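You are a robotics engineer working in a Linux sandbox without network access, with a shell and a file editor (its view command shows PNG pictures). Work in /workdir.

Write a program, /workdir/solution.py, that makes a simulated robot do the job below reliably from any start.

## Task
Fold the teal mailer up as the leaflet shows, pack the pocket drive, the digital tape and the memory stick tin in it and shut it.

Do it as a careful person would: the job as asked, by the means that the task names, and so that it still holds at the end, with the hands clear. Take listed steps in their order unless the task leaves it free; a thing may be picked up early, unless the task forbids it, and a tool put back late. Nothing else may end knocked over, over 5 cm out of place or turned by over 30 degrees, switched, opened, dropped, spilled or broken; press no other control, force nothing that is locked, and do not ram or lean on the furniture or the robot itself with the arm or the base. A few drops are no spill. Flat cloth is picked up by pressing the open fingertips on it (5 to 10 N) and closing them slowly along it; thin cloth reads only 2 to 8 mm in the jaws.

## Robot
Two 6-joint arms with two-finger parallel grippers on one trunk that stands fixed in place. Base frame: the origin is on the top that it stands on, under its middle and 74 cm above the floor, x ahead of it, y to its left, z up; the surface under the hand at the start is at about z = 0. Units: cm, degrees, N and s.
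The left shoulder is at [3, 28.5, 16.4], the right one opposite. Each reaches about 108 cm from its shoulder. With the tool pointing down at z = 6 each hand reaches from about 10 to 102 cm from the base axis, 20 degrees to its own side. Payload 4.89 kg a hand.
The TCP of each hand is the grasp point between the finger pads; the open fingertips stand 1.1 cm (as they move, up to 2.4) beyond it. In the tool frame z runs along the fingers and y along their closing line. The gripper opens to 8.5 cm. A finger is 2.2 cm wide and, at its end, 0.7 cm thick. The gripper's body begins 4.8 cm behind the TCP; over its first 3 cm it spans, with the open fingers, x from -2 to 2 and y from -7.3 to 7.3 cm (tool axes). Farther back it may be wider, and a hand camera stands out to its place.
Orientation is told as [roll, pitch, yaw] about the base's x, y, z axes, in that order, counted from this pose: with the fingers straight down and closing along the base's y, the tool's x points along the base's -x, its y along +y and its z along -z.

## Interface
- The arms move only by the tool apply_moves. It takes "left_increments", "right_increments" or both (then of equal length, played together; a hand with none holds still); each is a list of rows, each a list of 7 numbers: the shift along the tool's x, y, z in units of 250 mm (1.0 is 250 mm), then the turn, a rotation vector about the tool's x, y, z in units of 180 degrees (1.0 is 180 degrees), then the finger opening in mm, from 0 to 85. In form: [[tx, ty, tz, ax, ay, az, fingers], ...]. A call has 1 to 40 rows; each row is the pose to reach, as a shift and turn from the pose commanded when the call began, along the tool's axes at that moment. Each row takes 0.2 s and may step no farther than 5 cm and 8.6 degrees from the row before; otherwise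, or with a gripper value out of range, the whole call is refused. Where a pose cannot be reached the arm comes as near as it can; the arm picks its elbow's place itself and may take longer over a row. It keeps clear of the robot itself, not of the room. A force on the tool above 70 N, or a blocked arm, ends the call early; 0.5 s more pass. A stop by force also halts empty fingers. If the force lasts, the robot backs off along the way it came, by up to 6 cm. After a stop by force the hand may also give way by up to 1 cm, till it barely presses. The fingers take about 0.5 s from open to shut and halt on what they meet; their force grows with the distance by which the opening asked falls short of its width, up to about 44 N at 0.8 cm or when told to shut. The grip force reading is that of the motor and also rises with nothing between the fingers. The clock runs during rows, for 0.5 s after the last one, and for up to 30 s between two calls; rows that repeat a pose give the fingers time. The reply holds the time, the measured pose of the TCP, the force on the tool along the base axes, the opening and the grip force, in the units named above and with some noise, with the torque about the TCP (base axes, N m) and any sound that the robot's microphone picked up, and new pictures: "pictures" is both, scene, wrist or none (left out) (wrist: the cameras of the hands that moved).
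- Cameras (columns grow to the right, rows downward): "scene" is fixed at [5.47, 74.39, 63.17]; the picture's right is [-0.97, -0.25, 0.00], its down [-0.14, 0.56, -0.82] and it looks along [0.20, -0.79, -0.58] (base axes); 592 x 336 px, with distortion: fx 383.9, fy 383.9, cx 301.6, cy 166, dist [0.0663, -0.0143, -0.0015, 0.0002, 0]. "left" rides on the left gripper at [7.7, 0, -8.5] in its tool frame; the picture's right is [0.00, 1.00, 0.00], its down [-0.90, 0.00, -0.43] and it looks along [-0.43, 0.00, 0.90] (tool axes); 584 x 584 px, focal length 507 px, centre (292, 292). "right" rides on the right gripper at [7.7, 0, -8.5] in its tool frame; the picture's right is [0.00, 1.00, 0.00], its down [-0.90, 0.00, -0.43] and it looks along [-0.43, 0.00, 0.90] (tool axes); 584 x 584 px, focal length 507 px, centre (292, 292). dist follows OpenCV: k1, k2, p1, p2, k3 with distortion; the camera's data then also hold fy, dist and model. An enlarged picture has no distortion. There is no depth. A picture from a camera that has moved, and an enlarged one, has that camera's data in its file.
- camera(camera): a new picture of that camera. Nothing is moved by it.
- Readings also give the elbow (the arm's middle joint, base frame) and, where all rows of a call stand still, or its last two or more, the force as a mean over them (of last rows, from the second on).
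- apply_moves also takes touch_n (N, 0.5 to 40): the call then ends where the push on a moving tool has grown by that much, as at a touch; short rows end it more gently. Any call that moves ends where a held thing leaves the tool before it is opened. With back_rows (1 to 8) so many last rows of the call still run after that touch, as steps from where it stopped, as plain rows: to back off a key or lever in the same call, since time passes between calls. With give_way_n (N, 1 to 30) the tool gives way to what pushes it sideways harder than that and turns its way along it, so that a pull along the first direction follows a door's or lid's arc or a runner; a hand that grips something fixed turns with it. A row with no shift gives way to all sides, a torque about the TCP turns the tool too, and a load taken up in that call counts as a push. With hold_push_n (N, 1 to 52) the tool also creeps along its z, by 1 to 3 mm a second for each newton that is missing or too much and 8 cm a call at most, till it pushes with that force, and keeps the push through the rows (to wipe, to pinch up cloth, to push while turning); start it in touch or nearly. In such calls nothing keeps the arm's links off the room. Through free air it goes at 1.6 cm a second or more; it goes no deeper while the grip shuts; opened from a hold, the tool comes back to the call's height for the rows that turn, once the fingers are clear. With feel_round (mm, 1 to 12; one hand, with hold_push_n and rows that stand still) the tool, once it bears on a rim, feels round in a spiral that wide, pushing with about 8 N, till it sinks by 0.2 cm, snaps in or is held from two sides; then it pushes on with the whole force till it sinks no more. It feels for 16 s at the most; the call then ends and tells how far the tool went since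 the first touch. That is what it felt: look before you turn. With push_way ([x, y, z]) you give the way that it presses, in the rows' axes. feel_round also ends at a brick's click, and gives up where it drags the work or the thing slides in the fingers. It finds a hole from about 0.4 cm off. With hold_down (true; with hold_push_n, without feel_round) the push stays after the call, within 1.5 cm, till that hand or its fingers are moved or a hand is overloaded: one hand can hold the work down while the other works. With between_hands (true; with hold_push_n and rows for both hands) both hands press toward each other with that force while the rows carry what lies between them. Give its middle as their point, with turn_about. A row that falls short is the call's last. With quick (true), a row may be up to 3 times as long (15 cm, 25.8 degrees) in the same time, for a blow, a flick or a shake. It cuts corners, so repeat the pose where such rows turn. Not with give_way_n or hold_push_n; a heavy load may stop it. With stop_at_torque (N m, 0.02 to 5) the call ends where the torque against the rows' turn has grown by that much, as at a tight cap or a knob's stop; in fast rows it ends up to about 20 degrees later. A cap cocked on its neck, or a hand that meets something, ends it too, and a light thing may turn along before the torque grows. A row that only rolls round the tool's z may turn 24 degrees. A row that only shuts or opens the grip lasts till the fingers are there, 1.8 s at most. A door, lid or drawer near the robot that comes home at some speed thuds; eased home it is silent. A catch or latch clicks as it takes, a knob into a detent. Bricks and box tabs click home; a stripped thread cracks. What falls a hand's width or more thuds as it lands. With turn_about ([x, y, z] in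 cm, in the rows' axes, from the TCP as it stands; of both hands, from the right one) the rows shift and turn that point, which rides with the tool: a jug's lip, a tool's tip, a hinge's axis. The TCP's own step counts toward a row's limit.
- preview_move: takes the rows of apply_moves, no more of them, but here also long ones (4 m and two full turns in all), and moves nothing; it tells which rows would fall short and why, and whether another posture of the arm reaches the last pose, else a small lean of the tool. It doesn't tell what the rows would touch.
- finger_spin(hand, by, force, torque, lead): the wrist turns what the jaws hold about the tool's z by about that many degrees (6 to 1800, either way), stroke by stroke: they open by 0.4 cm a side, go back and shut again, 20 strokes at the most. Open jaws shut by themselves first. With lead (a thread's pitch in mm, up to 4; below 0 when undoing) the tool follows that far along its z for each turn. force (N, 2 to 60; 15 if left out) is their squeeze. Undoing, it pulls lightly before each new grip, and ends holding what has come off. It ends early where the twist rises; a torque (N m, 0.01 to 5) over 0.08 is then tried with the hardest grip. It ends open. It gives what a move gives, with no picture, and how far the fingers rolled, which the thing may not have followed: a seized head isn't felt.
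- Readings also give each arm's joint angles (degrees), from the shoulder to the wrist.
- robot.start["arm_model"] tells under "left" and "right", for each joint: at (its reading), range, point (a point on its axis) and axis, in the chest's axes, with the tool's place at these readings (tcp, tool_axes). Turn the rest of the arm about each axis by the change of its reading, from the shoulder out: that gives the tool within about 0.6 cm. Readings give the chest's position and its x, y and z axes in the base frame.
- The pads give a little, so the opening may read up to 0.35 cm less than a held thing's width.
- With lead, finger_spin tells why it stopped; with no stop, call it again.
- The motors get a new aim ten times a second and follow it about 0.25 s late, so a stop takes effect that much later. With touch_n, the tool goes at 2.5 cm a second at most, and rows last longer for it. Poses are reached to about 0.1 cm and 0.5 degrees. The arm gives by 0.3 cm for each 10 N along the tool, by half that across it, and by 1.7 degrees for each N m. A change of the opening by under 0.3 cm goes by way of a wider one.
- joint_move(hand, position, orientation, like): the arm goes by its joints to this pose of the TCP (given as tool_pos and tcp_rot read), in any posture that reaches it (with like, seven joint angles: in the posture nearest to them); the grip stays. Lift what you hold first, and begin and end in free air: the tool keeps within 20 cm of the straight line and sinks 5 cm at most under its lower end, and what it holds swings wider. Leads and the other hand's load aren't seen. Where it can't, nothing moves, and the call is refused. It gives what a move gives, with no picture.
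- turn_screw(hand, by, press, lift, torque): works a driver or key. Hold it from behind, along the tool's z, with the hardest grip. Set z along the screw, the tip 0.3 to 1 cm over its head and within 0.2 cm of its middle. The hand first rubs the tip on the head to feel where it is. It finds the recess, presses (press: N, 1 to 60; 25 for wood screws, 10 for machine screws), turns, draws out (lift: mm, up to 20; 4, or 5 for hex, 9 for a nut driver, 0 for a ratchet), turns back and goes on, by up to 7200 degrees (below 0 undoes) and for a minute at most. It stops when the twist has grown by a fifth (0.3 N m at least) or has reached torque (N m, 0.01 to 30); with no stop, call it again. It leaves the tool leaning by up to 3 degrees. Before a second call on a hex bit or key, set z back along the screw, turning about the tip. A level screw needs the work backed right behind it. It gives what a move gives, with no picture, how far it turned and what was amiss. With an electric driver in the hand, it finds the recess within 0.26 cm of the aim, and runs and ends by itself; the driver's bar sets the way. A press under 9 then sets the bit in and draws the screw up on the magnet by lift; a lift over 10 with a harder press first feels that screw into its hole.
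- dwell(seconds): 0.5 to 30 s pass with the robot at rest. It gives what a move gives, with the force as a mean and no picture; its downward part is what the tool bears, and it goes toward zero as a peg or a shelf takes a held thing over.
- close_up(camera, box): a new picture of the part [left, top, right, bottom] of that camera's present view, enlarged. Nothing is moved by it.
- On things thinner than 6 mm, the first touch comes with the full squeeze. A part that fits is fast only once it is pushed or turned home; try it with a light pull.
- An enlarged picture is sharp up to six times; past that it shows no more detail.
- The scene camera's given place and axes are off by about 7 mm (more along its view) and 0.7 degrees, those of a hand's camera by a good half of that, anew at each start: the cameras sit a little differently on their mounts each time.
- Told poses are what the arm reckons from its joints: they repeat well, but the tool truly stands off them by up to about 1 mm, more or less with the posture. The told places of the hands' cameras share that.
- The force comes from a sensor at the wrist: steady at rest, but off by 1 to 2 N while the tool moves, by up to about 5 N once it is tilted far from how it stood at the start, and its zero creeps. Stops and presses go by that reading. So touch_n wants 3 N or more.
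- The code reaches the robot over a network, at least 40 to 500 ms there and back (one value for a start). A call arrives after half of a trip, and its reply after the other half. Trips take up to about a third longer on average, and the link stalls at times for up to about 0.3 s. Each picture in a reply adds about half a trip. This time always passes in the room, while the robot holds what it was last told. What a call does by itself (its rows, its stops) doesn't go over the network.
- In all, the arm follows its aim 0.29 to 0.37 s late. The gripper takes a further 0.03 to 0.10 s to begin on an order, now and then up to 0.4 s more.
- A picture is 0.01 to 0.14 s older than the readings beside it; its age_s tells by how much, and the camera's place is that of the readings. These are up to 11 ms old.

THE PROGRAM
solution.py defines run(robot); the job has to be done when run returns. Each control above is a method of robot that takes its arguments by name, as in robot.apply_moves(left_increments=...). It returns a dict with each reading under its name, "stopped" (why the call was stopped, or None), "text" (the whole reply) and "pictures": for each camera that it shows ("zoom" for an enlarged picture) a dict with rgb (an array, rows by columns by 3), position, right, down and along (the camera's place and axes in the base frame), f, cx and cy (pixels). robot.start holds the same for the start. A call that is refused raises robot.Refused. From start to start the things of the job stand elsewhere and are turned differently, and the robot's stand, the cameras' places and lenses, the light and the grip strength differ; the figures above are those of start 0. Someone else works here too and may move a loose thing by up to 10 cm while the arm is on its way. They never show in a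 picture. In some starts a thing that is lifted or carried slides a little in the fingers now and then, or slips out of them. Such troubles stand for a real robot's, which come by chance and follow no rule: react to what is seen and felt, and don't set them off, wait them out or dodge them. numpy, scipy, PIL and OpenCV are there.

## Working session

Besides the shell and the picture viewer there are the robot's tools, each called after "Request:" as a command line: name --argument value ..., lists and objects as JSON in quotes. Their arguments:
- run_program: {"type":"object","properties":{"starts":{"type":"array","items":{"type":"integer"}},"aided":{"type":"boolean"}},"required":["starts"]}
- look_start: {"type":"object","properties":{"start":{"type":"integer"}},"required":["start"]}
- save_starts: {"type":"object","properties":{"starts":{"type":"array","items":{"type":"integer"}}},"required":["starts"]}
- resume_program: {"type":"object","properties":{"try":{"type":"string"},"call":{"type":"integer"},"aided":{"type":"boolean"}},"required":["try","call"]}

Start 0 reads:
t: 0.0
left_tool_pos: [53.29, 17.73, 26.47]
left_tcp_rot: [0.0, -0.1, 0.0]
left_contact_force: [0.0, 0.0, 0.0]
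left_wrist_torque: [0.0, 0.0, 0.0]
left_grip_width: 8.52
left_grip_force: 0.0
left_joint angles: [12.6, 4.1, 0.0, 97.9, 102.1, 90.0, 12.6]
left_elbow: [8.8, 40.71, 58.79]
right_tool_pos: [62.72, -27.65, 23.42]
right_tcp_rot: [0.0, 0.0, -0.1]
right_contact_force: [0.0, 0.0, 0.0]
right_wrist_torque: [0.0, 0.0, 0.0]
right_grip_width: 8.52
right_grip_force: 0.0
right_joint angles: [0.9, 12.4, 0.0, 92.8, 105.3, 90.0, 1.0]
right_elbow: [15.1, -41.17, 57.9]
chest position: [-0.0, -0.01, 16.41]
chest axes: [[1.0, -0.0002, 0.0], [0.0002, 1.0, 0.0], [0.0, 0.0, 1.0]]
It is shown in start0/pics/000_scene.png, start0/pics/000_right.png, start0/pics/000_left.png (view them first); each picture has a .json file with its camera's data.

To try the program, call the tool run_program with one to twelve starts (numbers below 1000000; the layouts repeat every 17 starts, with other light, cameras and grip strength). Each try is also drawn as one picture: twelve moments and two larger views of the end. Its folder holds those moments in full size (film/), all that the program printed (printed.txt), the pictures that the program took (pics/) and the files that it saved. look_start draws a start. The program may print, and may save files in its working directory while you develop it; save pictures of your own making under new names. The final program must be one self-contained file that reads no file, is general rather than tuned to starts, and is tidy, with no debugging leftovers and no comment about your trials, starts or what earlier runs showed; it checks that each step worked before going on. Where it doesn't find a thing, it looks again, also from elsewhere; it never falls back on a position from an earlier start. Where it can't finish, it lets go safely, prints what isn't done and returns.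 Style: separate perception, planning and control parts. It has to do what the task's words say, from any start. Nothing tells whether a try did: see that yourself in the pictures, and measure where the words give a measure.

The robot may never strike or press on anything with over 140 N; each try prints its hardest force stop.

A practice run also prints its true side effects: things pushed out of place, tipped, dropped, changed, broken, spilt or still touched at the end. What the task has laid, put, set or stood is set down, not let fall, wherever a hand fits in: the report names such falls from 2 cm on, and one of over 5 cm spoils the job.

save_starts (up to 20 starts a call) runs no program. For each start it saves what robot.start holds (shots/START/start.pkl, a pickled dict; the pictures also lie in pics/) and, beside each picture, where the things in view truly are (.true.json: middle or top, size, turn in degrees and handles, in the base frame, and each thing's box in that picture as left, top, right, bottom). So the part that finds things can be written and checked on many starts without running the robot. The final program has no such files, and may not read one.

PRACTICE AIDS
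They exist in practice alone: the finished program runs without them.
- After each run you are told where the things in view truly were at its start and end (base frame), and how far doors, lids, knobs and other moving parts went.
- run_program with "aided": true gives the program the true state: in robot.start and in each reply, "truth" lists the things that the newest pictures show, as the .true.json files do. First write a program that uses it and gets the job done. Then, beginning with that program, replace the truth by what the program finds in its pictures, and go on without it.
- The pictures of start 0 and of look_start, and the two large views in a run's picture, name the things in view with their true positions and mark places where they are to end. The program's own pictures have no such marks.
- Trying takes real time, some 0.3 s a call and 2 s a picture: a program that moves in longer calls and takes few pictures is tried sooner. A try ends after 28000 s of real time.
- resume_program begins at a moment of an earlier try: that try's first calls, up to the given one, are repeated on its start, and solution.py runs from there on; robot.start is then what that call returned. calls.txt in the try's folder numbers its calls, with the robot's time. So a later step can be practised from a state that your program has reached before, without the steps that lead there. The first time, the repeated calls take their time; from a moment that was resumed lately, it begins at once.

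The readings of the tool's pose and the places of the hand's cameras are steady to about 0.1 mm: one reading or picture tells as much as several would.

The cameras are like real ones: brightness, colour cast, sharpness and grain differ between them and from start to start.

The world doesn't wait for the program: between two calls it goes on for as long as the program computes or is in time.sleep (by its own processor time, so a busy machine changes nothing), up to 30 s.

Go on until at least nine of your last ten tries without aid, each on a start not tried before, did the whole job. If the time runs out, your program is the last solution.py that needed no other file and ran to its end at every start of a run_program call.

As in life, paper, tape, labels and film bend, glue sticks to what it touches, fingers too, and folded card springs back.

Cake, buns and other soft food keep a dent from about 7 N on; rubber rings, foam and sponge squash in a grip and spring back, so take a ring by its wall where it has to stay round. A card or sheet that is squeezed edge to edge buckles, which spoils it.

```bash
cd /workdir; ls -laR . | head -50; cat start0/pics/*.json; nproc; free -g; python3 -c "import cv2, scipy, numpy; print(cv2.__version__, scipy.__version__, numpy.__version__)"
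```

```text
.:
total 16
drwxr-xr-x  4 agent agent 4096 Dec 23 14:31 .
drwxr-xr-x 22 root  root  4096 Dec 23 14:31 ..
drwxr-xr-x  2 agent agent 4096 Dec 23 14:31 pics
drwxr-xr-x  3 agent agent 4096 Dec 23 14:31 start0

./pics:
total 8
drwxr-xr-x 2 agent agent 4096 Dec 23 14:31 .
drwxr-xr-x 4 agent agent 4096 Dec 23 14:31 ..

./start0:
total 12
drwxr-xr-x 3 agent agent 4096 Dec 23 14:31 .
drwxr-xr-x 4 agent agent 4096 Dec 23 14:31 ..
drwxr-xr-x 2 agent agent 4096 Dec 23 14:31 pics

./start0/pics:
total 1084
drwxr-xr-x 2 agent agent   4096 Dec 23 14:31 .
drwxr-xr-x 3 agent agent   4096 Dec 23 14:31 ..
-rw-r--r-- 1 agent agent    191 Jan  1  1970 000_left.json
-rw-r--r-- 1 agent agent 413450 Jan  1  1970 000_left.png
-rw-r--r-- 1 agent agent    191 Jan  1  1970 000_right.json
-rw-r--r-- 1 agent agent 337249 Jan  1  1970 000_right.png
-rw-r--r-- 1 agent agent    272 Jan  1  1970 000_scene.json
-rw-r--r-- 1 agent agent 332201 Jan  1  1970 000_scene.png
{"position": [45.56, 17.62, 34.97], "right": [-0.0018, 1.0, 0.0003], "down": [0.9016, 0.0016, 0.4326], "along": [0.4326, 0.001, -0.9016], "f": 507.3, "cx": 292.0, "cy": 292.0, "age_s": 0.051}{"position": [55.06, -27.64, 31.89], "right": [-0.0009, 1.0, 0.0015], "down": [0.9018, 0.0002, 0.432], "along": [0.432, 0.0017, -0.9018], "f": 507.3, "cx": 292.0, "cy": 292.0, "age_s": 0.041}{"position": [5.47, 74.39, 63.17], "right": [-0.969, -0.2471, 0.0], "down": [-0.1422, 0.5576, -0.8178], "along": [0.2021, -0.7925, -0.5755], "f": 383.9, "cx": 301.6, "cy": 166.0, "fy": 383.9, "dist": [0.0663, -0.0143, -0.0015, 0.0002, 0], "model": "radial", "age_s": 0.04}2
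               total        used        free      shared  buff/cache   available
Mem:               3           0           3           0           0           3
Swap:              0           0           0
4.12.0 1.16.1 2.3.5
```

View /workdir/start0/pics/000_scene.png

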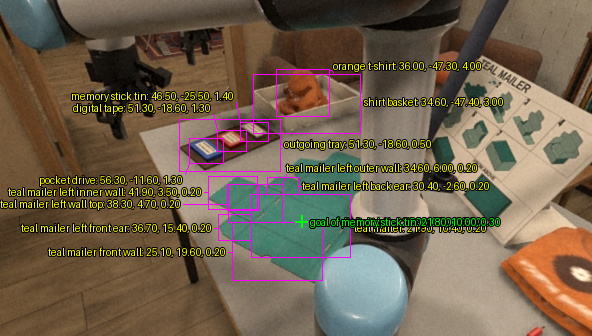

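View /workdir/start0/pics/000_right.png

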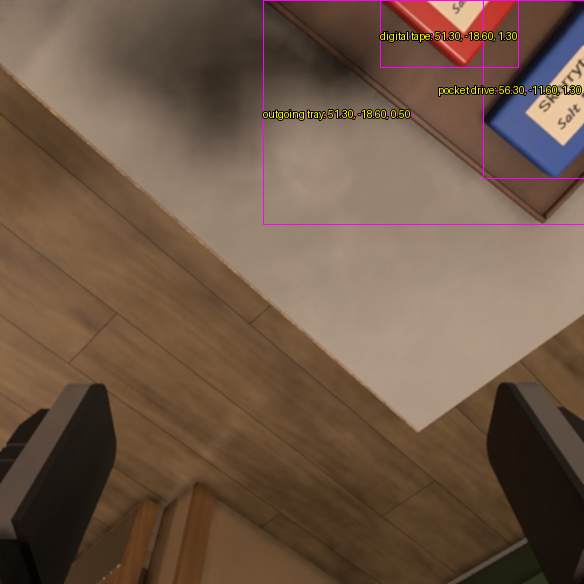

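View /workdir/start0/pics/000_left.png

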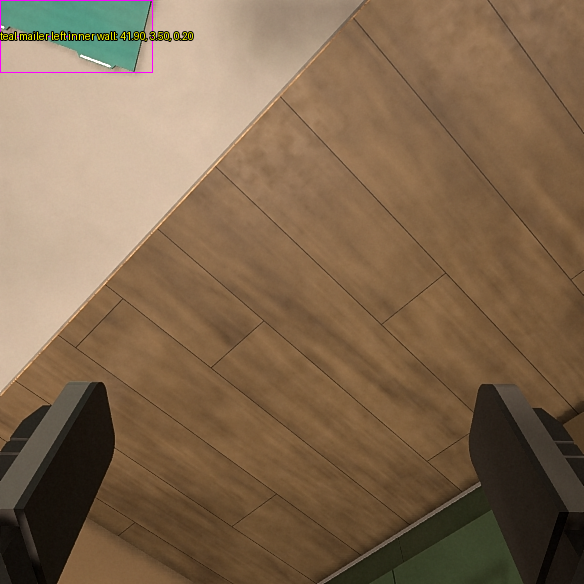

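Request:
save_starts --starts '[0,1,2,3,4,5,6,7,8,9,10,11,12,13,14,15,16]'

```text
shots/0: start.pkl, pics/000_scene.true.json, pics/000_right.true.json, pics/000_left.true.json
shots/1: start.pkl, pics/000_scene.true.json, pics/000_right.true.json, pics/000_left.true.json
shots/2: start.pkl, pics/000_scene.true.json, pics/000_right.true.json, pics/000_left.true.json
shots/3: start.pkl, pics/000_scene.true.json, pics/000_right.true.json, pics/000_left.true.json
shots/4: start.pkl, pics/000_scene.true.json, pics/000_right.true.json, pics/000_left.true.json
shots/5: start.pkl, pics/000_scene.true.json, pics/000_right.true.json, pics/000_left.true.json
shots/6: start.pkl, pics/000_scene.true.json, pics/000_right.true.json, pics/000_left.true.json
shots/7: start.pkl, pics/000_scene.true.json, pics/000_right.true.json, pics/000_left.true.json
shots/8: start.pkl, pics/000_scene.true.json, pics/000_right.true.json, pics/000_left.true.json
shots/9: start.pkl, pics/000_scene.true.json, pics/000_right.true.json, pics/000_left.true.json
shots/10: start.pkl, pics/000_scene.true.json, pics/000_right.true.json, pics/000_left.true.json
shots/11: start.pkl, pics/000_scene.true.json, pics/000_right.true.json, pics/000_left.true.json
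shots/12: start.pkl, pics/000_scene.true.json, pics/000_right.true.json, pics/000_left.true.json
shots/13: start.pkl, pics/000_scene.true.json, pics/000_right.true.json, pics/000_left.true.json
shots/14: start.pkl, pics/000_scene.true.json, pics/000_right.true.json, pics/000_left.true.json
shots/15: start.pkl, pics/000_scene.true.json, pics/000_right.true.json, pics/000_left.true.json
shots/16: start.pkl, pics/000_scene.true.json, pics/000_right.true.json, pics/000_left.true.json
```

```bash
cd /workdir; ls shots/0 shots/0/pics; cat shots/0/pics/000_scene.true.json; echo; python3 -c "
import pickle
d=pickle.load(open('shots/0/start.pkl','rb'))
for k,v in d.items():
    if k!='pictures': print(k, v)
print({k:list(v.keys()) for k,v in d['pictures'].items()})
"
```

```text
shots/0:
pics
start.pkl

shots/0/pics:
000_left.json
000_left.png
000_left.true.json
000_right.json
000_right.png
000_right.true.json
000_scene.json
000_scene.png
000_scene.true.json
{"time_s": 0.0, "things": [{"name": "teal mailer", "centre": [21.9, 10.4, 0.2], "size": [19.6, 12.3, 0.3], "yaw": 161.0, "tilt": 0, "foot_top_z": [0.0, 0.3], "box": [251, 194, 350, 257]}, {"name": "pocket drive", "centre": [56.3, -11.6, 1.3], "size": [10.5, 5.5, 1.6], "yaw": 145.0, "tilt": 0, "foot_top_z": [0.5, 2.1], "box": [189, 138, 223, 163]}, {"name": "teal mailer inside", "top": [21.8, 10.0, 0.3], "size": [15.2, 9.6], "yaw": 161.0}, {"name": "digital tape", "centre": [51.3, -18.6, 1.3], "size": [8.0, 5.8, 1.6], "yaw": 145.0, "tilt": 0, "foot_top_z": [0.5, 2.1], "box": [217, 130, 246, 151]}, {"name": "memory stick tin", "centre": [46.5, -25.5, 1.4], "size": [9.5, 4.5, 1.7], "yaw": 145.0, "tilt": 0, "foot_top_z": [0.5, 2.2], "box": [240, 122, 268, 141]}, {"name": "outgoing tray", "centre": [51.3, -18.6, 0.5], "size": [15.0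, 27.0, 0.9], "yaw": 145.0, "tilt": 0, "foot_top_z": [0.0, 0.9], "box": [179, 119, 280, 171]}, {"name": "teal mailer left front ear", "centre": [36.7, 15.4, 0.2], "handles": [[38.6, 14.3, 0.2]], "moves": "turns", "axis": [-0.33, -0.94, 0.0], "pivot": [34.1, 16.5, 0.2], "now": -0.0, "shut_open": [90.0, 0.0], "box": [218, 214, 251, 240]}, {"name": "teal mailer left inner wall", "centre": [41.9, 3.5, 0.2], "handles": [[44.4, 2.6, 0.2]], "moves": "turns", "axis": [-0.33, -0.94, 0.0], "pivot": [38.6, 4.6, 0.2], "now": 0.0, "shut_open": [90.0, 0.0], "box": [208, 176, 257, 209]}, {"name": "teal mailer left wall top", "centre": [38.3, 4.7, 0.2], "moves": "turns", "axis": [-0.33, -0.94, 0.0], "pivot": [37.9, 4.9, 0.2], "now": 0.0, "shut_open": [90.0, 0.0], "box": [227, 184, 259, 210]}, {"name": "teal mailer left outer wall", "centre": [34.6, 6.0, 0.2], "moves": "turns", "axis": [-0.33, -0.94, 0.0], "pivot": [31.2, 7.2, 0.2], "now": 0.0, "shut_open": [90.0, 0.0], "box": [228, 184, 282, 222]}, {"name": "teal mailer front wall", "centre": [25.1, 19.6, 0.2], "moves": "turns", "axis": [0.94, -0.33, 0.0], "pivot": [24.0, 16.2, 0.2], "now": 0.0, "shut_open": [90.0, 0.0], "box": [232, 222, 322, 280]}, {"name": "orange t-shirt", "centre": [36.0, -47.3, 4.0], "corners": [[33.1, -34.8, 0.9], [26.9, -52.4, 1.1], [38.5, -59.0, 1.3], [44.7, -44.0, 1.5]], "top_z": 13.3, "own_corners": [[30.6, -41.3, 0.7], [37.2, -45.4, 0.6], [30.2, -55.4, 0.6], [36.9, -37.8, 0.8]], "lies_open": 0.17, "neck": [38.7, -57.5, 0.7], "box": [276, 69, 329, 116]}, {"name": "teal mailer left back ear", "centre": [30.4, -2.6, 0.2], "handles": [[32.5, -3.0, 0.2]], "moves": "turns", "axis": [-0.33, -0.94, 0.0], "pivot": [27.7, -1.9, 0.2], "now": 0.0, "shut_open": [90.0, 0.0], "box": [267, 177, 298, 194]}, {"name": "shirt basket",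 "centre": [34.6, -47.4, 3.0], "size": [23.0, 30.0, 6.0], "yaw": 135.0, "tilt": 0, "foot_top_z": [0.0, 6.0], "box": [253, 74, 360, 133]}]}
stopped None
text t: 0.0
left_tool_pos: [53.29, 17.73, 26.47]
left_tcp_rot: [0.0, -0.1, 0.0]
left_contact_force: [0.0, 0.0, 0.0]
left_wrist_torque: [0.0, 0.0, 0.0]
left_grip_width: 8.52
left_grip_force: 0.0
left_joint angles: [12.6, 4.1, 0.0, 97.9, 102.1, 90.0, 12.6]
left_elbow: [8.8, 40.71, 58.79]
right_tool_pos: [62.72, -27.65, 23.42]
right_tcp_rot: [0.0, 0.0, -0.1]
right_contact_force: [0.0, 0.0, 0.0]
right_wrist_torque: [0.0, 0.0, 0.0]
right_grip_width: 8.52
right_grip_force: 0.0
right_joint angles: [0.9, 12.4, 0.0, 92.8, 105.3, 90.0, 1.0]
right_elbow: [15.1, -41.17, 57.9]
chest position: [-0.0, -0.01, 16.41]
chest axes: [[1.0, -0.0002, 0.0], [0.0002, 1.0, 0.0], [0.0, 0.0, 1.0]]
t 0.0
left_tool_pos [53.29, 17.73, 26.47]
left_tcp_rot [0.0, -0.1, 0.0]
left_contact_force [0.0, 0.0, 0.0]
left_wrist_torque [0.0, 0.0, 0.0]
left_grip_width 8.52
left_grip_force 0.0
left_joint angles [12.6, 4.1, 0.0, 97.9, 102.1, 90.0, 12.6]
left_elbow [8.8, 40.71, 58.79]
right_tool_pos [62.72, -27.65, 23.42]
right_tcp_rot [0.0, 0.0, -0.1]
right_contact_force [0.0, 0.0, 0.0]
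right_wrist_torque [0.0, 0.0, 0.0]
right_grip_width 8.52
right_grip_force 0.0
right_joint angles [0.9, 12.4, 0.0, 92.8, 105.3, 90.0, 1.0]
right_elbow [15.1, -41.17, 57.9]
chest position [-0.0, -0.01, 16.41]
chest axes [[1.0, -0.0002, 0.0], [0.0002, 1.0, 0.0], [0.0, 0.0, 1.0]]
arm_model {'left': {'at': [12.57, 4.09, 0.0, 97.88, 102.06, 89.97, 12.58], 'range': [[-170.0, 170.0], [-95.0, 112.0], [0.0, 0.0], [2.0, 164.0], [-66.0, 273.0], [-170.0, 170.0], [-175.0, 175.0]], 'point': [[6.0, 42.0, 0.0], [3.0, 28.53, 0.0], [3.0, 28.53, 0.0], [8.81, 40.66, 42.4], [46.24, 32.31, 34.26], [43.47, 19.92, 34.26], [53.25, 17.73, 24.28]], 'axis': [[0.0, 0.0, -1.0], [0.2176, 0.976, 0.0], [0.0, 0.0, 0.0], [0.2176, 0.976, 0.0], [-0.2176, -0.976, 0.0], [0.976, -0.2176, 0.0016], [-0.0015, 0.0008, 1.0]], 'slides': [False, False, False, False, False, False, False], 'tcp': [53.27, 17.72, 10.08], 'tool_axes': [[-1.0, -0.0003, -0.0015], [-0.0003, 1.0, -0.0008], [0.0015, -0.0008, -1.0]]}, 'right': {'at': [0.94, 12.4, 0.0, 92.83, 105.28, 89.97, 0.99], 'range': [[-170.0, 170.0], [-95.0, 112.0], [0.0, 0.0], [2.0, 164.0], [-66.0, 273.0], [-170.0, 170.0], [-175.0, 175.0]], 'point': [[6.0, -42.0, 0.0], [5.77, -28.2, 0.0], [5.77, -28.2, 0.0], [15.12, -41.15, 41.51], [52.93, -40.53, 31.21], [52.73, -27.83, 31.21], [62.73, -27.66, 21.22]], 'axis': [[0.0, 0.0, 1.0], [-0.0164, 0.9999, 0.0], [0.0, 0.0, 0.0], [-0.0164, 0.9999, 0.0], [0.0164, -0.9999, 0.0], [-0.9999, -0.0164, -0.0008], [0.0008, 0.0006, -1.0]], 'slides': [False, False, False, False, False, False, False], 'tcp': [62.74, -27.65, 7.02], 'tool_axes': [[-1.0, 0.0008, -0.0008], [0.0008, 1.0, 0.0006], [0.0008, 0.0006, -1.0]]}}
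{'scene': ['position', 'right', 'down', 'along', 'f', 'cx', 'cy', 'fy', 'dist', 'model', 'age_s', 'rgb'], 'right': ['position', 'right', 'down', 'along', 'f', 'cx', 'cy', 'age_s', 'rgb'], 'left': ['position', 'right', 'down', 'along', 'f', 'cx', 'cy', 'age_s', 'rgb']}
```

```bash
cd /workdir; mkdir -p tmp; python3 -c "
import pickle, numpy as np, cv2
ims=[]
for i in range(17):
    d=pickle.load(open(f'shots/{i}/start.pkl','rb'))
    im=d['pictures']['scene']['rgb'][:,:,::-1].copy()
    cv2.putText(im,str(i),(5,25),0,0.9,(0,255,255),2)
    ims.append(im)
ims.append(ims[0]*0)
for k in range(2):
    g=np.vstack([np.hstack(ims[9*k+3*r:9*k+3*r+3]) for r in range(3)])
    cv2.imwrite(f'tmp/g{k}.png',g)
"
```

```text
(no output)
```

View /workdir/tmp/g0.png

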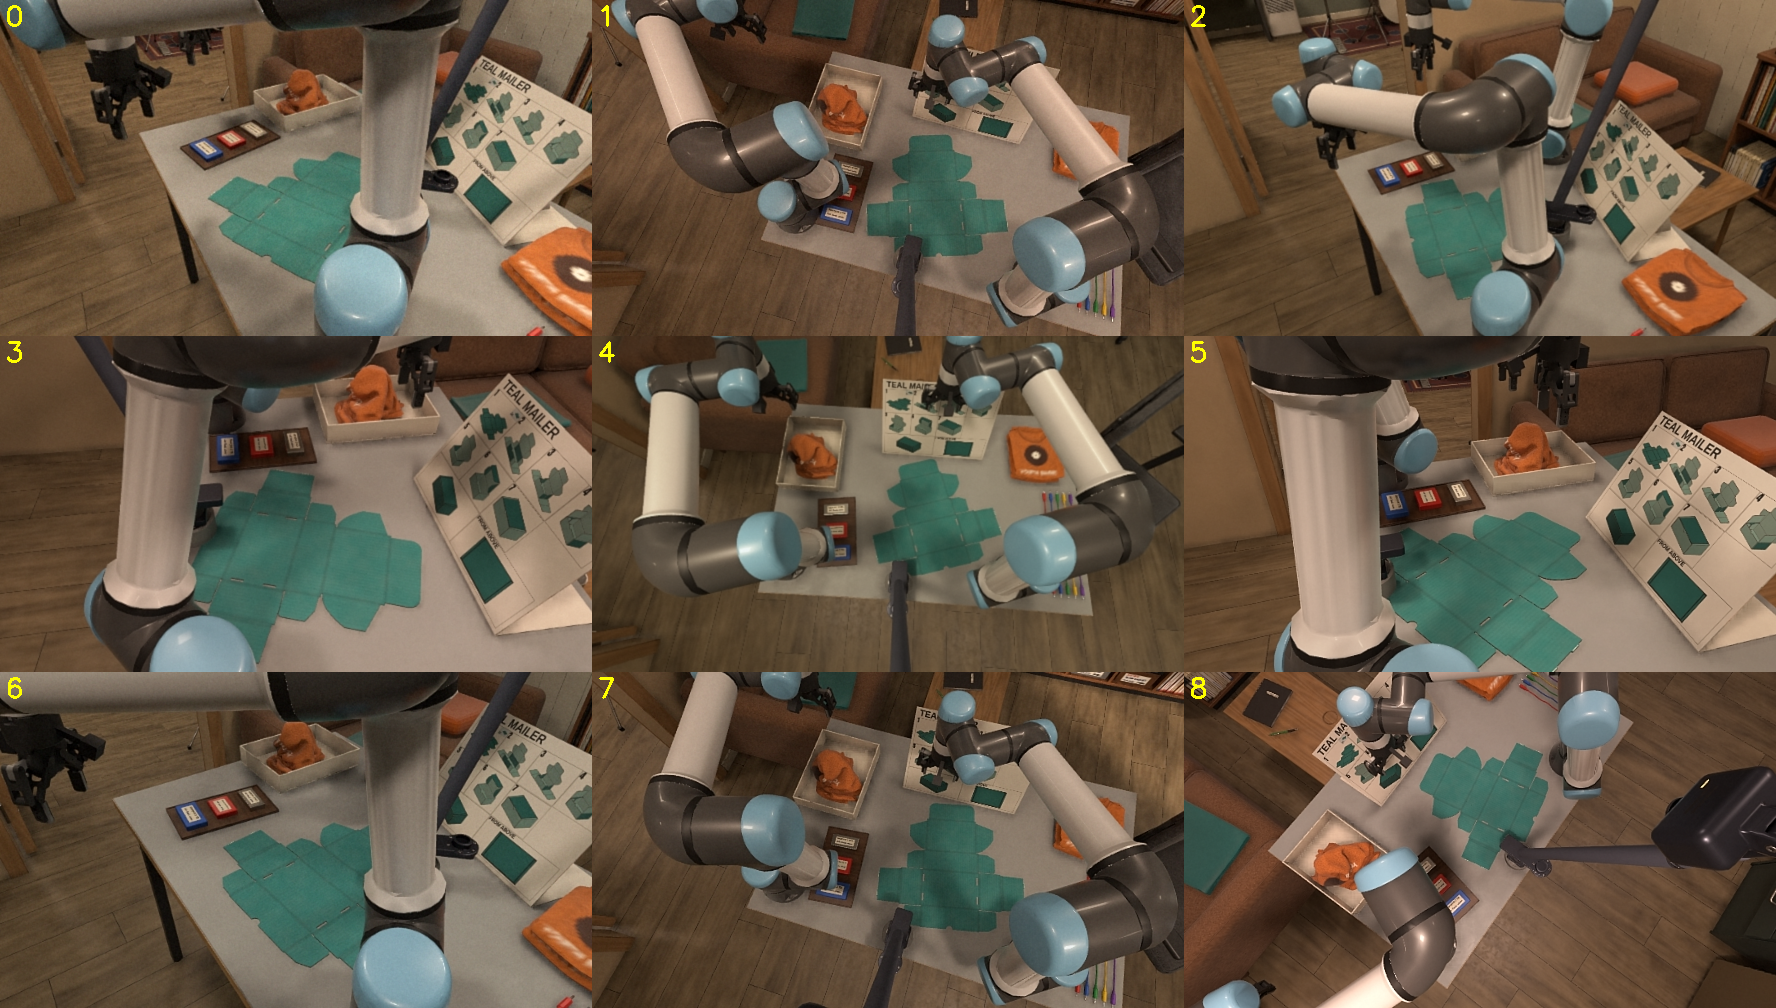

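View /workdir/tmp/g1.png

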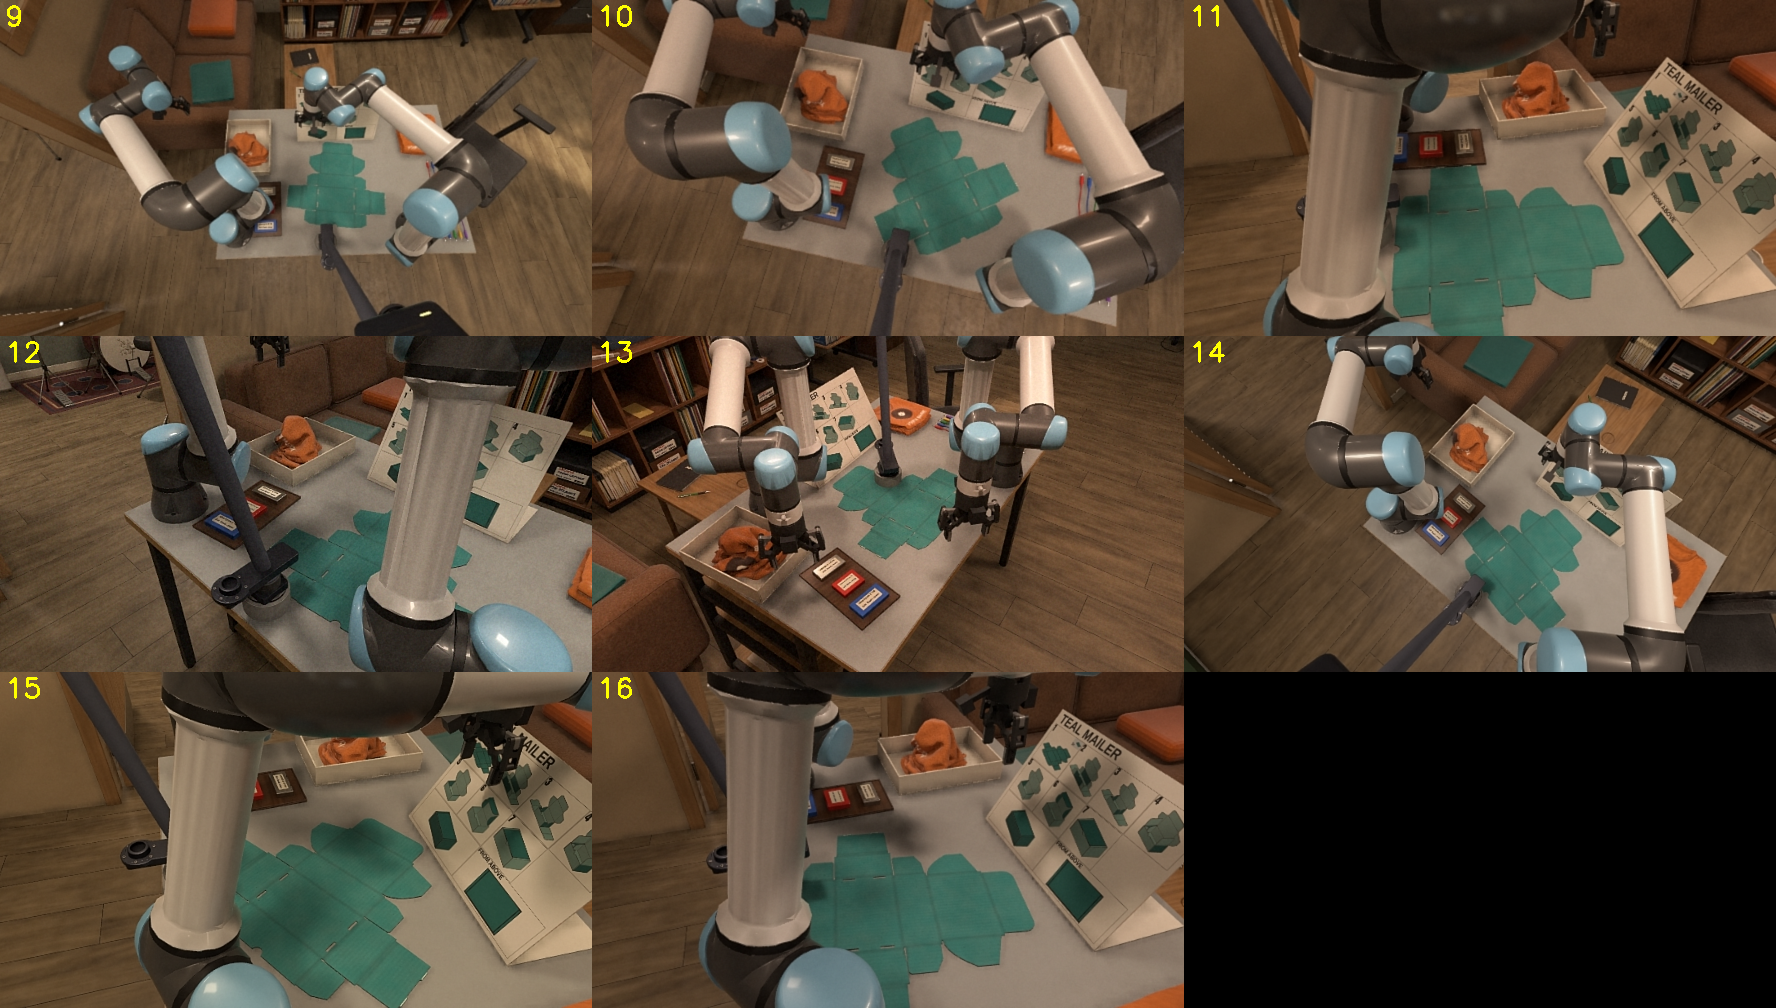

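```bash
cd /workdir; python3 -c "
import json,pickle
for i in range(17):
    T={}
    for c in ['scene','left','right']:
        for t in json.load(open(f'shots/{i}/pics/000_{c}.true.json'))['things']: T[t['name']]=t
    d=pickle.load(open(f'shots/{i}/start.pkl','rb'))
    print('==',i, d['left_tool_pos'], d['right_tool_pos'], d['pictures']['scene']['position'],d['pictures']['scene']['along'], d['chest position'])
    for n,t in T.items():
        if 'moves' in t: continue
        print('  ',n,t.get('centre',t.get('top')),t.get('size'),t.get('yaw'))
"
```

```text
== 0 [53.29, 17.73, 26.47] [62.72, -27.65, 23.42] [ 5.47 74.39 63.17] [ 0.2021 -0.7925 -0.5755] [-0.0, -0.01, 16.41]
   teal mailer [21.9, 10.4, 0.2] [19.6, 12.3, 0.3] 161.0
   pocket drive [56.3, -11.6, 1.3] [10.5, 5.5, 1.6] 145.0
   teal mailer inside [21.8, 10.0, 0.3] [15.2, 9.6] 161.0
   digital tape [51.3, -18.6, 1.3] [8.0, 5.8, 1.6] 145.0
   memory stick tin [46.5, -25.5, 1.4] [9.5, 4.5, 1.7] 145.0
   outgoing tray [51.3, -18.6, 0.5] [15.0, 27.0, 0.9] 145.0
   orange t-shirt [36.0, -47.3, 4.0] None None
   shirt basket [34.6, -47.4, 3.0] [23.0, 30.0, 6.0] 135.0
== 1 [49.2, 62.87, 33.77] [47.21, 5.44, 27.53] [ -3.82   4.06 114.96] [ 0.2975  0.0786 -0.9515] [0.01, 0.01, 16.38]
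   teal mailer [16.8, -6.2, 0.2] [19.6, 12.3, 0.3] -73.0
   pocket drive [8.7, 28.1, 1.3] [10.5, 5.5, 1.6] -89.0
   teal mailer inside [17.1, -6.1, 0.3] [15.2, 9.6] -73.0
   digital tape [17.3, 28.2, 1.3] [8.0, 5.8, 1.6] -89.0
   memory stick tin [25.7, 28.4, 1.4] [9.5, 4.5, 1.7] -89.0
   leaflet [62.0, -9.8, 13.3] [42.0, 19.3, 26.5] -92.0
   orange t-shirt [48.0, 38.9, 4.0] None None
   shirt basket [49.0, 38.0, 3.0] [23.0, 30.0, 6.0] -90.0
== 2 [54.47, 13.48, 28.69] [47.81, -29.42, 33.73] [-6.59 97.25 95.87] [ 0.2109 -0.7744 -0.5965] [0.0, -0.0, 16.39]
   teal mailer [28.4, 5.2, 0.2] [19.6, 12.3, 0.3] 122.0
   pocket drive [58.5, -13.4, 1.3] [10.5, 5.5, 1.6] 133.0
   teal mailer inside [28.1, 5.0, 0.3] [15.2, 9.6] 122.0
   digital tape [52.3, -19.3, 1.3] [8.0, 5.8, 1.6] 133.0
   memory stick tin [46.2, -25.1, 1.4] [9.5, 4.5, 1.7] 133.0
   outgoing tray [52.3, -19.3, 0.5] [15.0, 27.0, 0.9] 133.0
   orange t-shirt [36.0, -47.3, 4.0] None None
   shirt basket [34.6, -47.4, 3.0] [23.0, 30.0, 6.0] 135.0
== 3 [44.1, 57.17, 34.06] [46.65, 8.74, 25.22] [ 13.68 -68.11  72.61] [ 0.1099  0.7076 -0.698 ] [-0.0, 0.01, 16.4]
   teal mailer [15.0, -7.1, 0.2] [19.6, 12.3, 0.3] -110.0
   pocket drive [8.1, 26.2, 1.3] [10.5, 5.5, 1.6] -89.0
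   teal mailer inside [15.4, -7.2, 0.3] [15.2, 9.6] -110.0
   digital tape [16.7, 26.3, 1.3] [8.0, 5.8, 1.6] -89.0
   memory stick tin [25.1, 26.4, 1.4] [9.5, 4.5, 1.7] -89.0
   leaflet [62.2, -11.3, 13.3] [42.0, 19.3, 26.5] -89.0
   orange t-shirt [48.0, 38.9, 4.0] None None
   shirt basket [49.0, 38.0, 3.0] [23.0, 30.0, 6.0] -90.0
== 4 [51.42, 41.03, 31.57] [55.07, -10.8, 30.05] [  0.37   1.68 108.07] [ 0.2634  0.0196 -0.9645] [0.01, 0.01, 16.4]
   teal mailer [18.9, -13.9, 0.2] [19.6, 12.3, 0.3] -73.0
   pocket drive [9.5, 24.1, 1.3] [10.5, 5.5, 1.6] -83.0
   teal mailer inside [19.3, -13.8, 0.3] [15.2, 9.6] -73.0
   digital tape [18.0, 25.1, 1.3] [8.0, 5.8, 1.6] -83.0
   memory stick tin [26.4, 26.1, 1.4] [9.5, 4.5, 1.7] -83.0
   leaflet [61.8, -11.2, 13.3] [42.0, 19.3, 26.5] -91.0
   orange t-shirt [48.0, 38.9, 4.0] None None
   shirt basket [49.0, 38.0, 3.0] [23.0, 30.0, 6.0] -90.0
== 5 [44.41, 47.05, 24.14] [38.62, 4.2, 31.92] [  2.95 -71.79  64.49] [ 0.2332  0.8052 -0.5451] [0.02, 0.01, 16.42]
   teal mailer [17.7, -5.7, 0.2] [19.6, 12.3, 0.3] -60.0
   pocket drive [8.1, 27.9, 1.3] [10.5, 5.5, 1.6] -88.0
   teal mailer inside [18.1, -5.4, 0.3] [15.2, 9.6] -60.0
   digital tape [16.7, 28.2, 1.3] [8.0, 5.8, 1.6] -88.0
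   memory stick tin [25.1, 28.5, 1.4] [9.5, 4.5, 1.7] -88.0
   orange t-shirt [48.0, 38.9, 4.0] None None
   shirt basket [49.0, 38.0, 3.0] [23.0, 30.0, 6.0] -90.0
   leaflet [62.5, -10.9, 13.3] [42.0, 19.3, 26.5] -91.0
== 6 [60.38, 23.88, 28.75] [55.99, -33.23, 28.85] [13.3  76.77 68.52] [ 0.1214 -0.7735 -0.622 ] [0.01, 0.01, 16.38]
   teal mailer [23.3, 9.5, 0.2] [19.6, 12.3, 0.3] 139.0
   pocket drive [57.3, -11.9, 1.3] [10.5, 5.5, 1.6] 128.0
   teal mailer inside [23.1, 9.2, 0.3] [15.2, 9.6] 139.0
   digital tape [50.5, -17.2, 1.3] [8.0, 5.8, 1.6] 128.0
   memory stick tin [44.0, -22.5, 1.4] [9.5, 4.5, 1.7] 128.0
   outgoing tray [50.5, -17.2, 0.5] [15.0, 27.0, 0.9] 128.0
   orange t-shirt [36.0, -47.3, 4.0] None None
   shirt basket [34.6, -47.4, 3.0] [23.0, 30.0, 6.0] 135.0
== 7 [53.79, 42.46, 30.2] [47.42, 1.17, 23.9] [ -3.32  -0.9  109.33] [ 0.2994  0.0888 -0.95  ] [-0.0, -0.0, 16.39]
   teal mailer [19.6, -12.7, 0.2] [19.6, 12.3, 0.3] -78.0
   pocket drive [7.8, 25.3, 1.3] [10.5, 5.5, 1.6] -84.0
   teal mailer inside [20.0, -12.6, 0.3] [15.2, 9.6] -78.0
   digital tape [16.4, 26.2, 1.3] [8.0, 5.8, 1.6] -84.0
   memory stick tin [24.7, 27.0, 1.4] [9.5, 4.5, 1.7] -84.0
   leaflet [62.0, -7.1, 13.3] [42.0, 19.3, 26.5] -89.0
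   orange t-shirt [48.0, 38.9, 4.0] None None
   shirt basket [49.0, 38.0, 3.0] [23.0, 30.0, 6.0] -90.0
== 8 [31.99, 73.15, 28.88] [47.4, 2.57, 26.06] [  1.39  18.65 118.98] [ 0.1123 -0.1548 -0.9815] [0.0, -0.0, 16.41]
   teal mailer [15.8, -12.8, 0.2] [19.6, 12.3, 0.3] -79.0
   pocket drive [8.3, 27.4, 1.3] [10.5, 5.5, 1.6] -101.0
   teal mailer inside [16.2, -12.7, 0.3] [15.2, 9.6] -79.0
   digital tape [16.8, 25.8, 1.3] [8.0, 5.8, 1.6] -101.0
   memory stick tin [25.0, 24.2, 1.4] [9.5, 4.5, 1.7] -101.0
   leaflet [62.0, -6.1, 13.3] [42.0, 19.3, 26.5] -89.0
   orange t-shirt [48.0, 38.9, 4.0] None None
   shirt basket [49.0, 38.0, 3.0] [23.0, 30.0, 6.0] -90.0
== 9 [52.04, 61.5, 32.17] [47.13, 5.66, 28.89] [ -1.95  11.95 116.4 ] [ 0.3327 -0.0114 -0.943 ] [-0.01, 0.01, 16.4]
   teal mailer [20.0, -6.7, 0.2] [19.6, 12.3, 0.3] -96.0
   pocket drive [7.9, 28.3, 1.3] [10.5, 5.5, 1.6] -89.0
   teal mailer inside [20.4, -6.7, 0.3] [15.2, 9.6] -96.0
   digital tape [16.5, 28.4, 1.3] [8.0, 5.8, 1.6] -89.0
   memory stick tin [24.9, 28.6, 1.4] [9.5, 4.5, 1.7] -89.0
   leaflet [62.5, -9.0, 13.3] [42.0, 19.3, 26.5] -90.0
   orange t-shirt [48.0, 38.9, 4.0] None None
   shirt basket [49.0, 38.0, 3.0] [23.0, 30.0, 6.0] -90.0
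== 10 [58.05, 45.78, 23.99] [47.48, -0.78, 33.52] [  0.73  -0.54 112.26] [ 0.2529  0.0532 -0.966 ] [-0.01, 0.0, 16.4]
   teal mailer [19.5, -13.2, 0.2] [19.6, 12.3, 0.3] -55.0
   pocket drive [8.8, 25.8, 1.3] [10.5, 5.5, 1.6] -91.0
   teal mailer inside [19.8, -13.0, 0.3] [15.2, 9.6] -55.0
   digital tape [17.4, 25.7, 1.3] [8.0, 5.8, 1.6] -91.0
   memory stick tin [25.8, 25.6, 1.4] [9.5, 4.5, 1.7] -91.0
   orange t-shirt [48.0, 38.9, 4.0] None None
   shirt basket [49.0, 38.0, 3.0] [23.0, 30.0, 6.0] -90.0
   leaflet [61.1, -14.6, 13.3] [42.0, 19.3, 26.5] -93.0
== 11 [41.19, 52.55, 33.56] [46.66, 8.76, 33.71] [  8.   -66.84  70.44] [ 0.1704  0.7517 -0.6371] [-0.0, 0.01, 16.41]
   teal mailer [18.0, -6.8, 0.2] [19.6, 12.3, 0.3] -96.0
   pocket drive [7.8, 27.0, 1.3] [10.5, 5.5, 1.6] -97.0
   teal mailer inside [18.4, -6.9, 0.3] [15.2, 9.6] -96.0
   digital tape [16.3, 26.0, 1.3] [8.0, 5.8, 1.6] -97.0
   memory stick tin [24.7, 25.0, 1.4] [9.5, 4.5, 1.7] -97.0
   orange t-shirt [48.0, 38.9, 4.0] None None
   leaflet [62.2, -8.6, 13.3] [42.0, 19.3, 26.5] -89.0
   shirt basket [49.0, 38.0, 3.0] [23.0, 30.0, 6.0] -90.0
== 12 [46.66, 47.88, 29.84] [55.83, -5.22, 32.44] [-35.62 -43.89  67.24] [ 0.5922  0.5622 -0.5772] [-0.01, 0.0, 16.4]
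   teal mailer [18.6, -12.4, 0.2] [19.6, 12.3, 0.3] -83.0
   pocket drive [8.9, 25.3, 1.3] [10.5, 5.5, 1.6] -82.0
   digital tape [17.4, 26.5, 1.3] [8.0, 5.8, 1.6] -82.0
   memory stick tin [25.8, 27.6, 1.4] [9.5, 4.5, 1.7] -82.0
   leaflet [62.0, -7.8, 13.3] [42.0, 19.3, 26.5] -91.0
   orange t-shirt [48.0, 38.9, 4.0] None None
   shirt basket [49.0, 38.0, 3.0] [23.0, 30.0, 6.0] -90.0
== 13 [55.28, 9.63, 24.73] [54.78, -32.25, 23.28] [128.01 -22.94 103.67] [-0.7367  0.1488 -0.6596] [0.02, 0.0, 16.39]
   teal mailer [17.7, 6.3, 0.2] [19.6, 12.3, 0.3] 133.0
   pocket drive [53.3, -15.2, 1.3] [10.5, 5.5, 1.6] 125.0
   teal mailer inside [17.4, 6.0, 0.3] [15.2, 9.6] 133.0
   digital tape [46.3, -20.2, 1.3] [8.0, 5.8, 1.6] 125.0
   memory stick tin [39.5, -25.0, 1.4] [9.5, 4.5, 1.7] 125.0
   outgoing tray [46.3, -20.2, 0.5] [15.0, 27.0, 0.9] 125.0
   orange t-shirt [30.7, -48.3, 3.9] None None
   shirt basket [29.4, -48.4, 3.0] [23.0, 30.0, 6.0] 140.0
== 14 [48.66, 62.48, 25.3] [47.43, 0.89, 33.09] [  5.28  -3.89 116.98] [ 0.2144  0.168  -0.9622] [0.0, -0.01, 16.41]
   teal mailer [16.9, -8.0, 0.2] [19.6, 12.3, 0.3] -102.0
   pocket drive [9.9, 25.3, 1.3] [10.5, 5.5, 1.6] -93.0
   teal mailer inside [17.3, -8.1, 0.3] [15.2, 9.6] -102.0
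   digital tape [18.5, 24.9, 1.3] [8.0, 5.8, 1.6] -93.0
   memory stick tin [26.9, 24.5, 1.4] [9.5, 4.5, 1.7] -93.0
   orange t-shirt [48.0, 38.9, 4.0] None None
   leaflet [61.7, -14.9, 13.3] [42.0, 19.3, 26.5] -92.0
   shirt basket [49.0, 38.0, 3.0] [23.0, 30.0, 6.0] -90.0
== 15 [31.6, 72.73, 30.0] [55.71, -6.46, 23.96] [  6.65 -67.19  70.81] [ 0.1843  0.7216 -0.6673] [0.0, 0.02, 16.39]
   teal mailer [21.2, -12.9, 0.2] [19.6, 12.3, 0.3] -57.0
   teal mailer inside [21.5, -12.7, 0.3] [15.2, 9.6] -57.0
   digital tape [16.6, 27.6, 1.3] [8.0, 5.8, 1.6] -88.0
   memory stick tin [25.0, 27.9, 1.4] [9.5, 4.5, 1.7] -88.0
   leaflet [62.0, -12.5, 13.3] [42.0, 19.3, 26.5] -91.0
== 16 [45.3, 60.71, 29.58] [47.45, 1.86, 24.33] [  4.92 -70.3   66.05] [ 0.2072  0.7563 -0.6206] [0.0, 0.01, 16.4]
   teal mailer [16.2, -11.6, 0.2] [19.6, 12.3, 0.3] -100.0
   pocket drive [8.8, 27.8, 1.3] [10.5, 5.5, 1.6] -90.0
   teal mailer inside [16.6, -11.7, 0.3] [15.2, 9.6] -100.0
   digital tape [17.4, 27.8, 1.3] [8.0, 5.8, 1.6] -90.0
   memory stick tin [25.8, 27.8, 1.4] [9.5, 4.5, 1.7] -90.0
   leaflet [61.9, -10.8, 13.3] [42.0, 19.3, 26.5] -88.0
   orange t-shirt [48.0, 38.9, 4.0] None None
   shirt basket [49.0, 38.0, 3.0] [23.0, 30.0, 6.0] -90.0
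```

```bash
cd /workdir; pip list 2>/dev/null | head -60; which gcc g++ cc; cat > solution.py <<'EOF'
import numpy as np, pickle
def run(robot):
    r = robot.close_up(camera="scene", box=[390, 30, 592, 290])
    print(r['text'])
    r = robot.close_up(camera="scene", box=[440, 55, 520, 135])
    r = robot.close_up(camera="scene", box=[500, 90, 592, 180])
    r = robot.close_up(camera="scene", box=[405, 90, 500, 185])
    r = robot.close_up(camera="scene", box=[440, 140, 540, 260])
    r = robot.close_up(camera="scene", box=[190, 140, 460, 336])
    r = robot.camera(camera="scene")
    print(r.get('truth'))
EOF
```

```text
which: no gcc in (/usr/local/sbin:/usr/local/bin:/usr/sbin:/usr/bin:/sbin:/bin)
which: no g++ in (/usr/local/sbin:/usr/local/bin:/usr/sbin:/usr/bin:/sbin:/bin)
which: no cc in (/usr/local/sbin:/usr/local/bin:/usr/sbin:/usr/bin:/sbin:/bin)
```

Request:
run_program --starts '[16]' --aided true

```text
start 16: the program ran to its end; ended at 1 s after 7 calls; force stops 0; side effects: none; picture: runs/002_start16/film.png
truly, at the start (base frame, cm): teal mailer middle [16.2, -11.6, 0.2], turned -100.0 degrees; pocket drive middle [8.8, 27.8, 1.3], turned -90.0 degrees; teal mailer inside top [16.6, -11.7, 0.3], turned -100.0 degrees; digital tape middle [17.4, 27.8, 1.3], turned -90.0 degrees; memory stick tin middle [25.8, 27.8, 1.4], turned -90.0 degrees; leaflet middle [61.9, -10.8, 13.3], turned -88.0 degrees; teal mailer left lid wing middle [37.2, -3.7, 0.2], turned to 0.0 degrees (shut 90.0, open 0.0); teal mailer tuck flap middle [44.2, -16.4, 0.2], turned to -0.0 degrees (shut 90.0, open 0.0); teal mailer left back ear middle [27.8, -1.1, 0.2], turned to 0.0 degrees (shut 90.0, open 0.0); teal mailer lid middle [35.2,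 -14.9, 0.2], turned to -0.0 degrees (shut 90.0, open 0.0); orange t-shirt middle [48.0, 38.9, 4.0], its own corners (two of the hem, then the upper outer ends) [[47.6, 30.8, 0.7], [45.7, 38.4, 0.6], [57.8, 40.5, 0.6], [40.7, 32.8, 0.8]], the middle of its top edge [53.3, 48.1, 0.7], 17% lying open; teal mailer back wall middle [25.8, -13.2, 0.2], turned to -0.0 degrees (shut 90.0, open 0.0); shirt basket middle [49.0, 38.0, 3.0], turned -90.0 degrees; teal mailer left wall top middle [19.2, 5.4, 0.2], turned to 0.0 degrees (shut 90.0, open 0.0); teal mailer left inner wall middle [19.8, 9.2, 0.2], turned to 0.0 degrees (shut 90.0, open 0.0); teal mailer left outer wall middle [18.5, 1.6, 0.2], turned to 0.0 degrees (shut 90.0, open 0.0)
truly, at the end (base frame, cm): teal mailer middle [16.2, -11.6, 0.2], turned -100.0 degrees; pocket drive middle [8.8, 27.8, 1.3], turned -90.0 degrees; teal mailer inside top [16.6, -11.7, 0.3], turned -100.0 degrees; digital tape middle [17.4, 27.8, 1.3], turned -90.0 degrees; memory stick tin middle [25.8, 27.8, 1.4], turned -90.0 degrees; leaflet middle [61.9, -10.8, 13.3], turned -88.0 degrees; teal mailer left lid wing middle [37.2, -3.7, 0.2], turned to 0.0 degrees (shut 90.0, open 0.0); teal mailer tuck flap middle [44.2, -16.4, 0.2], turned to -0.0 degrees (shut 90.0, open 0.0); teal mailer left back ear middle [27.8, -1.1, 0.2], turned to 0.0 degrees (shut 90.0, open 0.0); teal mailer lid middle [35.2, -14.9, 0.2], turned to -0.0 degrees (shut 90.0, open 0.0); orange t-shirt middle [48.0, 38.9, 4.0], its own corners (two of the hem, then the upper outer ends) [[47.6, 30.8, 0.7], [45.7, 38.4, 0.6], [57.8, 40.5, 0.6], [40.7, 32.8, 0.8]], the middle of its top edge [53.3, 48.1, 0.7], 17% lying open; teal mailer back wall middle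 [25.8, -13.2, 0.2], turned to -0.0 degrees (shut 90.0, open 0.0); shirt basket middle [49.0, 38.0, 3.0], turned -90.0 degrees; teal mailer left wall top middle [19.2, 5.4, 0.2], turned to 0.0 degrees (shut 90.0, open 0.0); teal mailer left inner wall middle [19.8, 9.2, 0.2], turned to 0.0 degrees (shut 90.0, open 0.0); teal mailer left outer wall middle [18.5, 1.6, 0.2], turned to 0.0 degrees (shut 90.0, open 0.0)
truly, parts that move: teal mailer left lid wing turns from 90 (shut) to 0 (open) degrees: 0 at the start, 0 to 0 on the way, 0 at the end; teal mailer tuck flap turns from 90 (shut) to 0 (open) degrees: -0 at the start, -0 to -0 on the way, -0 at the end; teal mailer left back ear turns from 90 (shut) to 0 (open) degrees: 0 at the start, 0 to 0 on the way, 0 at the end; teal mailer lid turns from 90 (shut) to 0 (open) degrees: -0 at the start, -0 to -0 on the way, -0 at the end; teal mailer back wall turns from 90 (shut) to 0 (open) degrees: -0 at the start, -0 to -0 on the way, -0 at the end; teal mailer left wall top turns from 90 (shut) to 0 (open) degrees: 0 at the start, 0 to 0 on the way, 0 at the end; teal mailer left inner wall turns from 90 (shut) to 0 (open) degrees: 0 at the start, 0 to 0 on the way, 0 at the end; teal mailer left outer wall turns from 90 (shut) to 0 (open) degrees: 0 at the start, 0 to 0 on the way, 0 at the end
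[0.5, 2.1]}, {'name': 'teal mailer inside', 'top': [16.6, -11.7, 0.3], 'size': [15.2, 9.6], 'yaw': -100.0}, {'name': 'digital tape', 'centre': [17.4, 27.8, 1.3], 'size': [8.0, 5.8, 1.6], 'yaw': -90.0, 'tilt': 0, 'foot_top_z': [0.5, 2.1]}, {'name': 'memory stick tin', 'centre': [25.8, 27.8, 1.4], 'size': [9.5, 4.5, 1.7], 'yaw': -90.0, 'tilt': 0, 'foot_top_z': [0.5, 2.2]}, {'name': 'leaflet', 'centre': [61.9, -10.8, 13.3], 'size': [42.0, 19.3, 26.5], 'yaw': -88.0, 'tilt': 0, 'foot_top_z': [0.0, 26.5]}, {'name': 'teal mailer left lid wing', 'centre': [37.2, -3.7, 0.2], 'handles': [[38.8, -1.2, 0.2]], 'moves': 'turns', 'axis': [0.99, -0.17, 0.0], 'pivot': [36.5, -6.3, 0.2], 'now': 0.0, 'shut_open': [90.0, 0.0]}, {'name': 'teal mailer tuck flap', 'centre': [44.2, -16.4, 0.2], 'handles': [[46.6, -16.9, 0.2]], 'moves': 'turns', 'axis': [-0.17, -0.99, 0.0], 'pivot': [41.1, -15.9, 0.2], 'now': -0.0, 'shut_open': [90.0, 0.0]}, {'name': 'teal mailer left back ear', 'centre': [27.8, -1.1, 0.2], 'handles': [[27.7, 1.1, 0.2]], 'moves': 'turns', 'axis': [0.99, -0.17, 0.0], 'pivot': [27.5, -3.9, 0.2], 'now': 0.0, 'shut_open': [90.0, 0.0]}, {'name': 'teal mailer lid', 'centre': [35.2, -14.9, 0.2], 'moves': 'turns', 'axis': [-0.17, -0.99, 0.0], 'pivot': [29.3, -13.9, 0.2], 'now': -0.0, 'shut_open': [90.0, 0.0]}, {'name': 'orange t-shirt', 'centre': [48.0, 38.9, 4.0], 'corners': [[41.3, 28.0, 0.9], [58.0, 36.0, 1.1], [54.4, 48.9, 1.3], [39.5, 42.7, 1.5]], 'top_z': 13.3, 'own_corners': [[47.6, 30.8, 0.7], [45.7, 38.4, 0.6], [57.8, 40.5, 0.6], [40.7, 32.8, 0.8]], 'lies_open': 0.17, 'neck': [53.3, 48.1, 0.7]}, {'name': 'teal mailer back wall', 'centre': [25.8, -13.2, 0.2], 'moves': 'turns', 'axis': [-0.17, -0.99, 0.0], 'pivot': [22.3, -12.6, 0.2], 'now': -0.0, 'shut_open': [90.0, 0.0]}, {'name':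 'shirt basket', 'centre': [49.0, 38.0, 3.0], 'size': [23.0, 30.0, 6.0], 'yaw': -90.0, 'tilt': 0, 'foot_top_z': [0.0, 6.0]}, {'name': 'teal mailer left wall top', 'centre': [19.2, 5.4, 0.2], 'moves': 'turns', 'axis': [0.99, -0.17, 0.0], 'pivot': [19.1, 5.1, 0.2], 'now': 0.0, 'shut_open': [90.0, 0.0]}, {'name': 'teal mailer left inner wall', 'centre': [19.8, 9.2, 0.2], 'handles': [[20.3, 11.9, 0.2]], 'moves': 'turns', 'axis': [0.99, -0.17, 0.0], 'pivot': [19.2, 5.8, 0.2], 'now': 0.0, 'shut_open': [90.0, 0.0]}, {'name': 'teal mailer left outer wall', 'centre': [18.5, 1.6, 0.2], 'moves': 'turns', 'axis': [0.99, -0.17, 0.0], 'pivot': [17.9, -1.9, 0.2], 'now': 0.0, 'shut_open': [90.0, 0.0]}]
```

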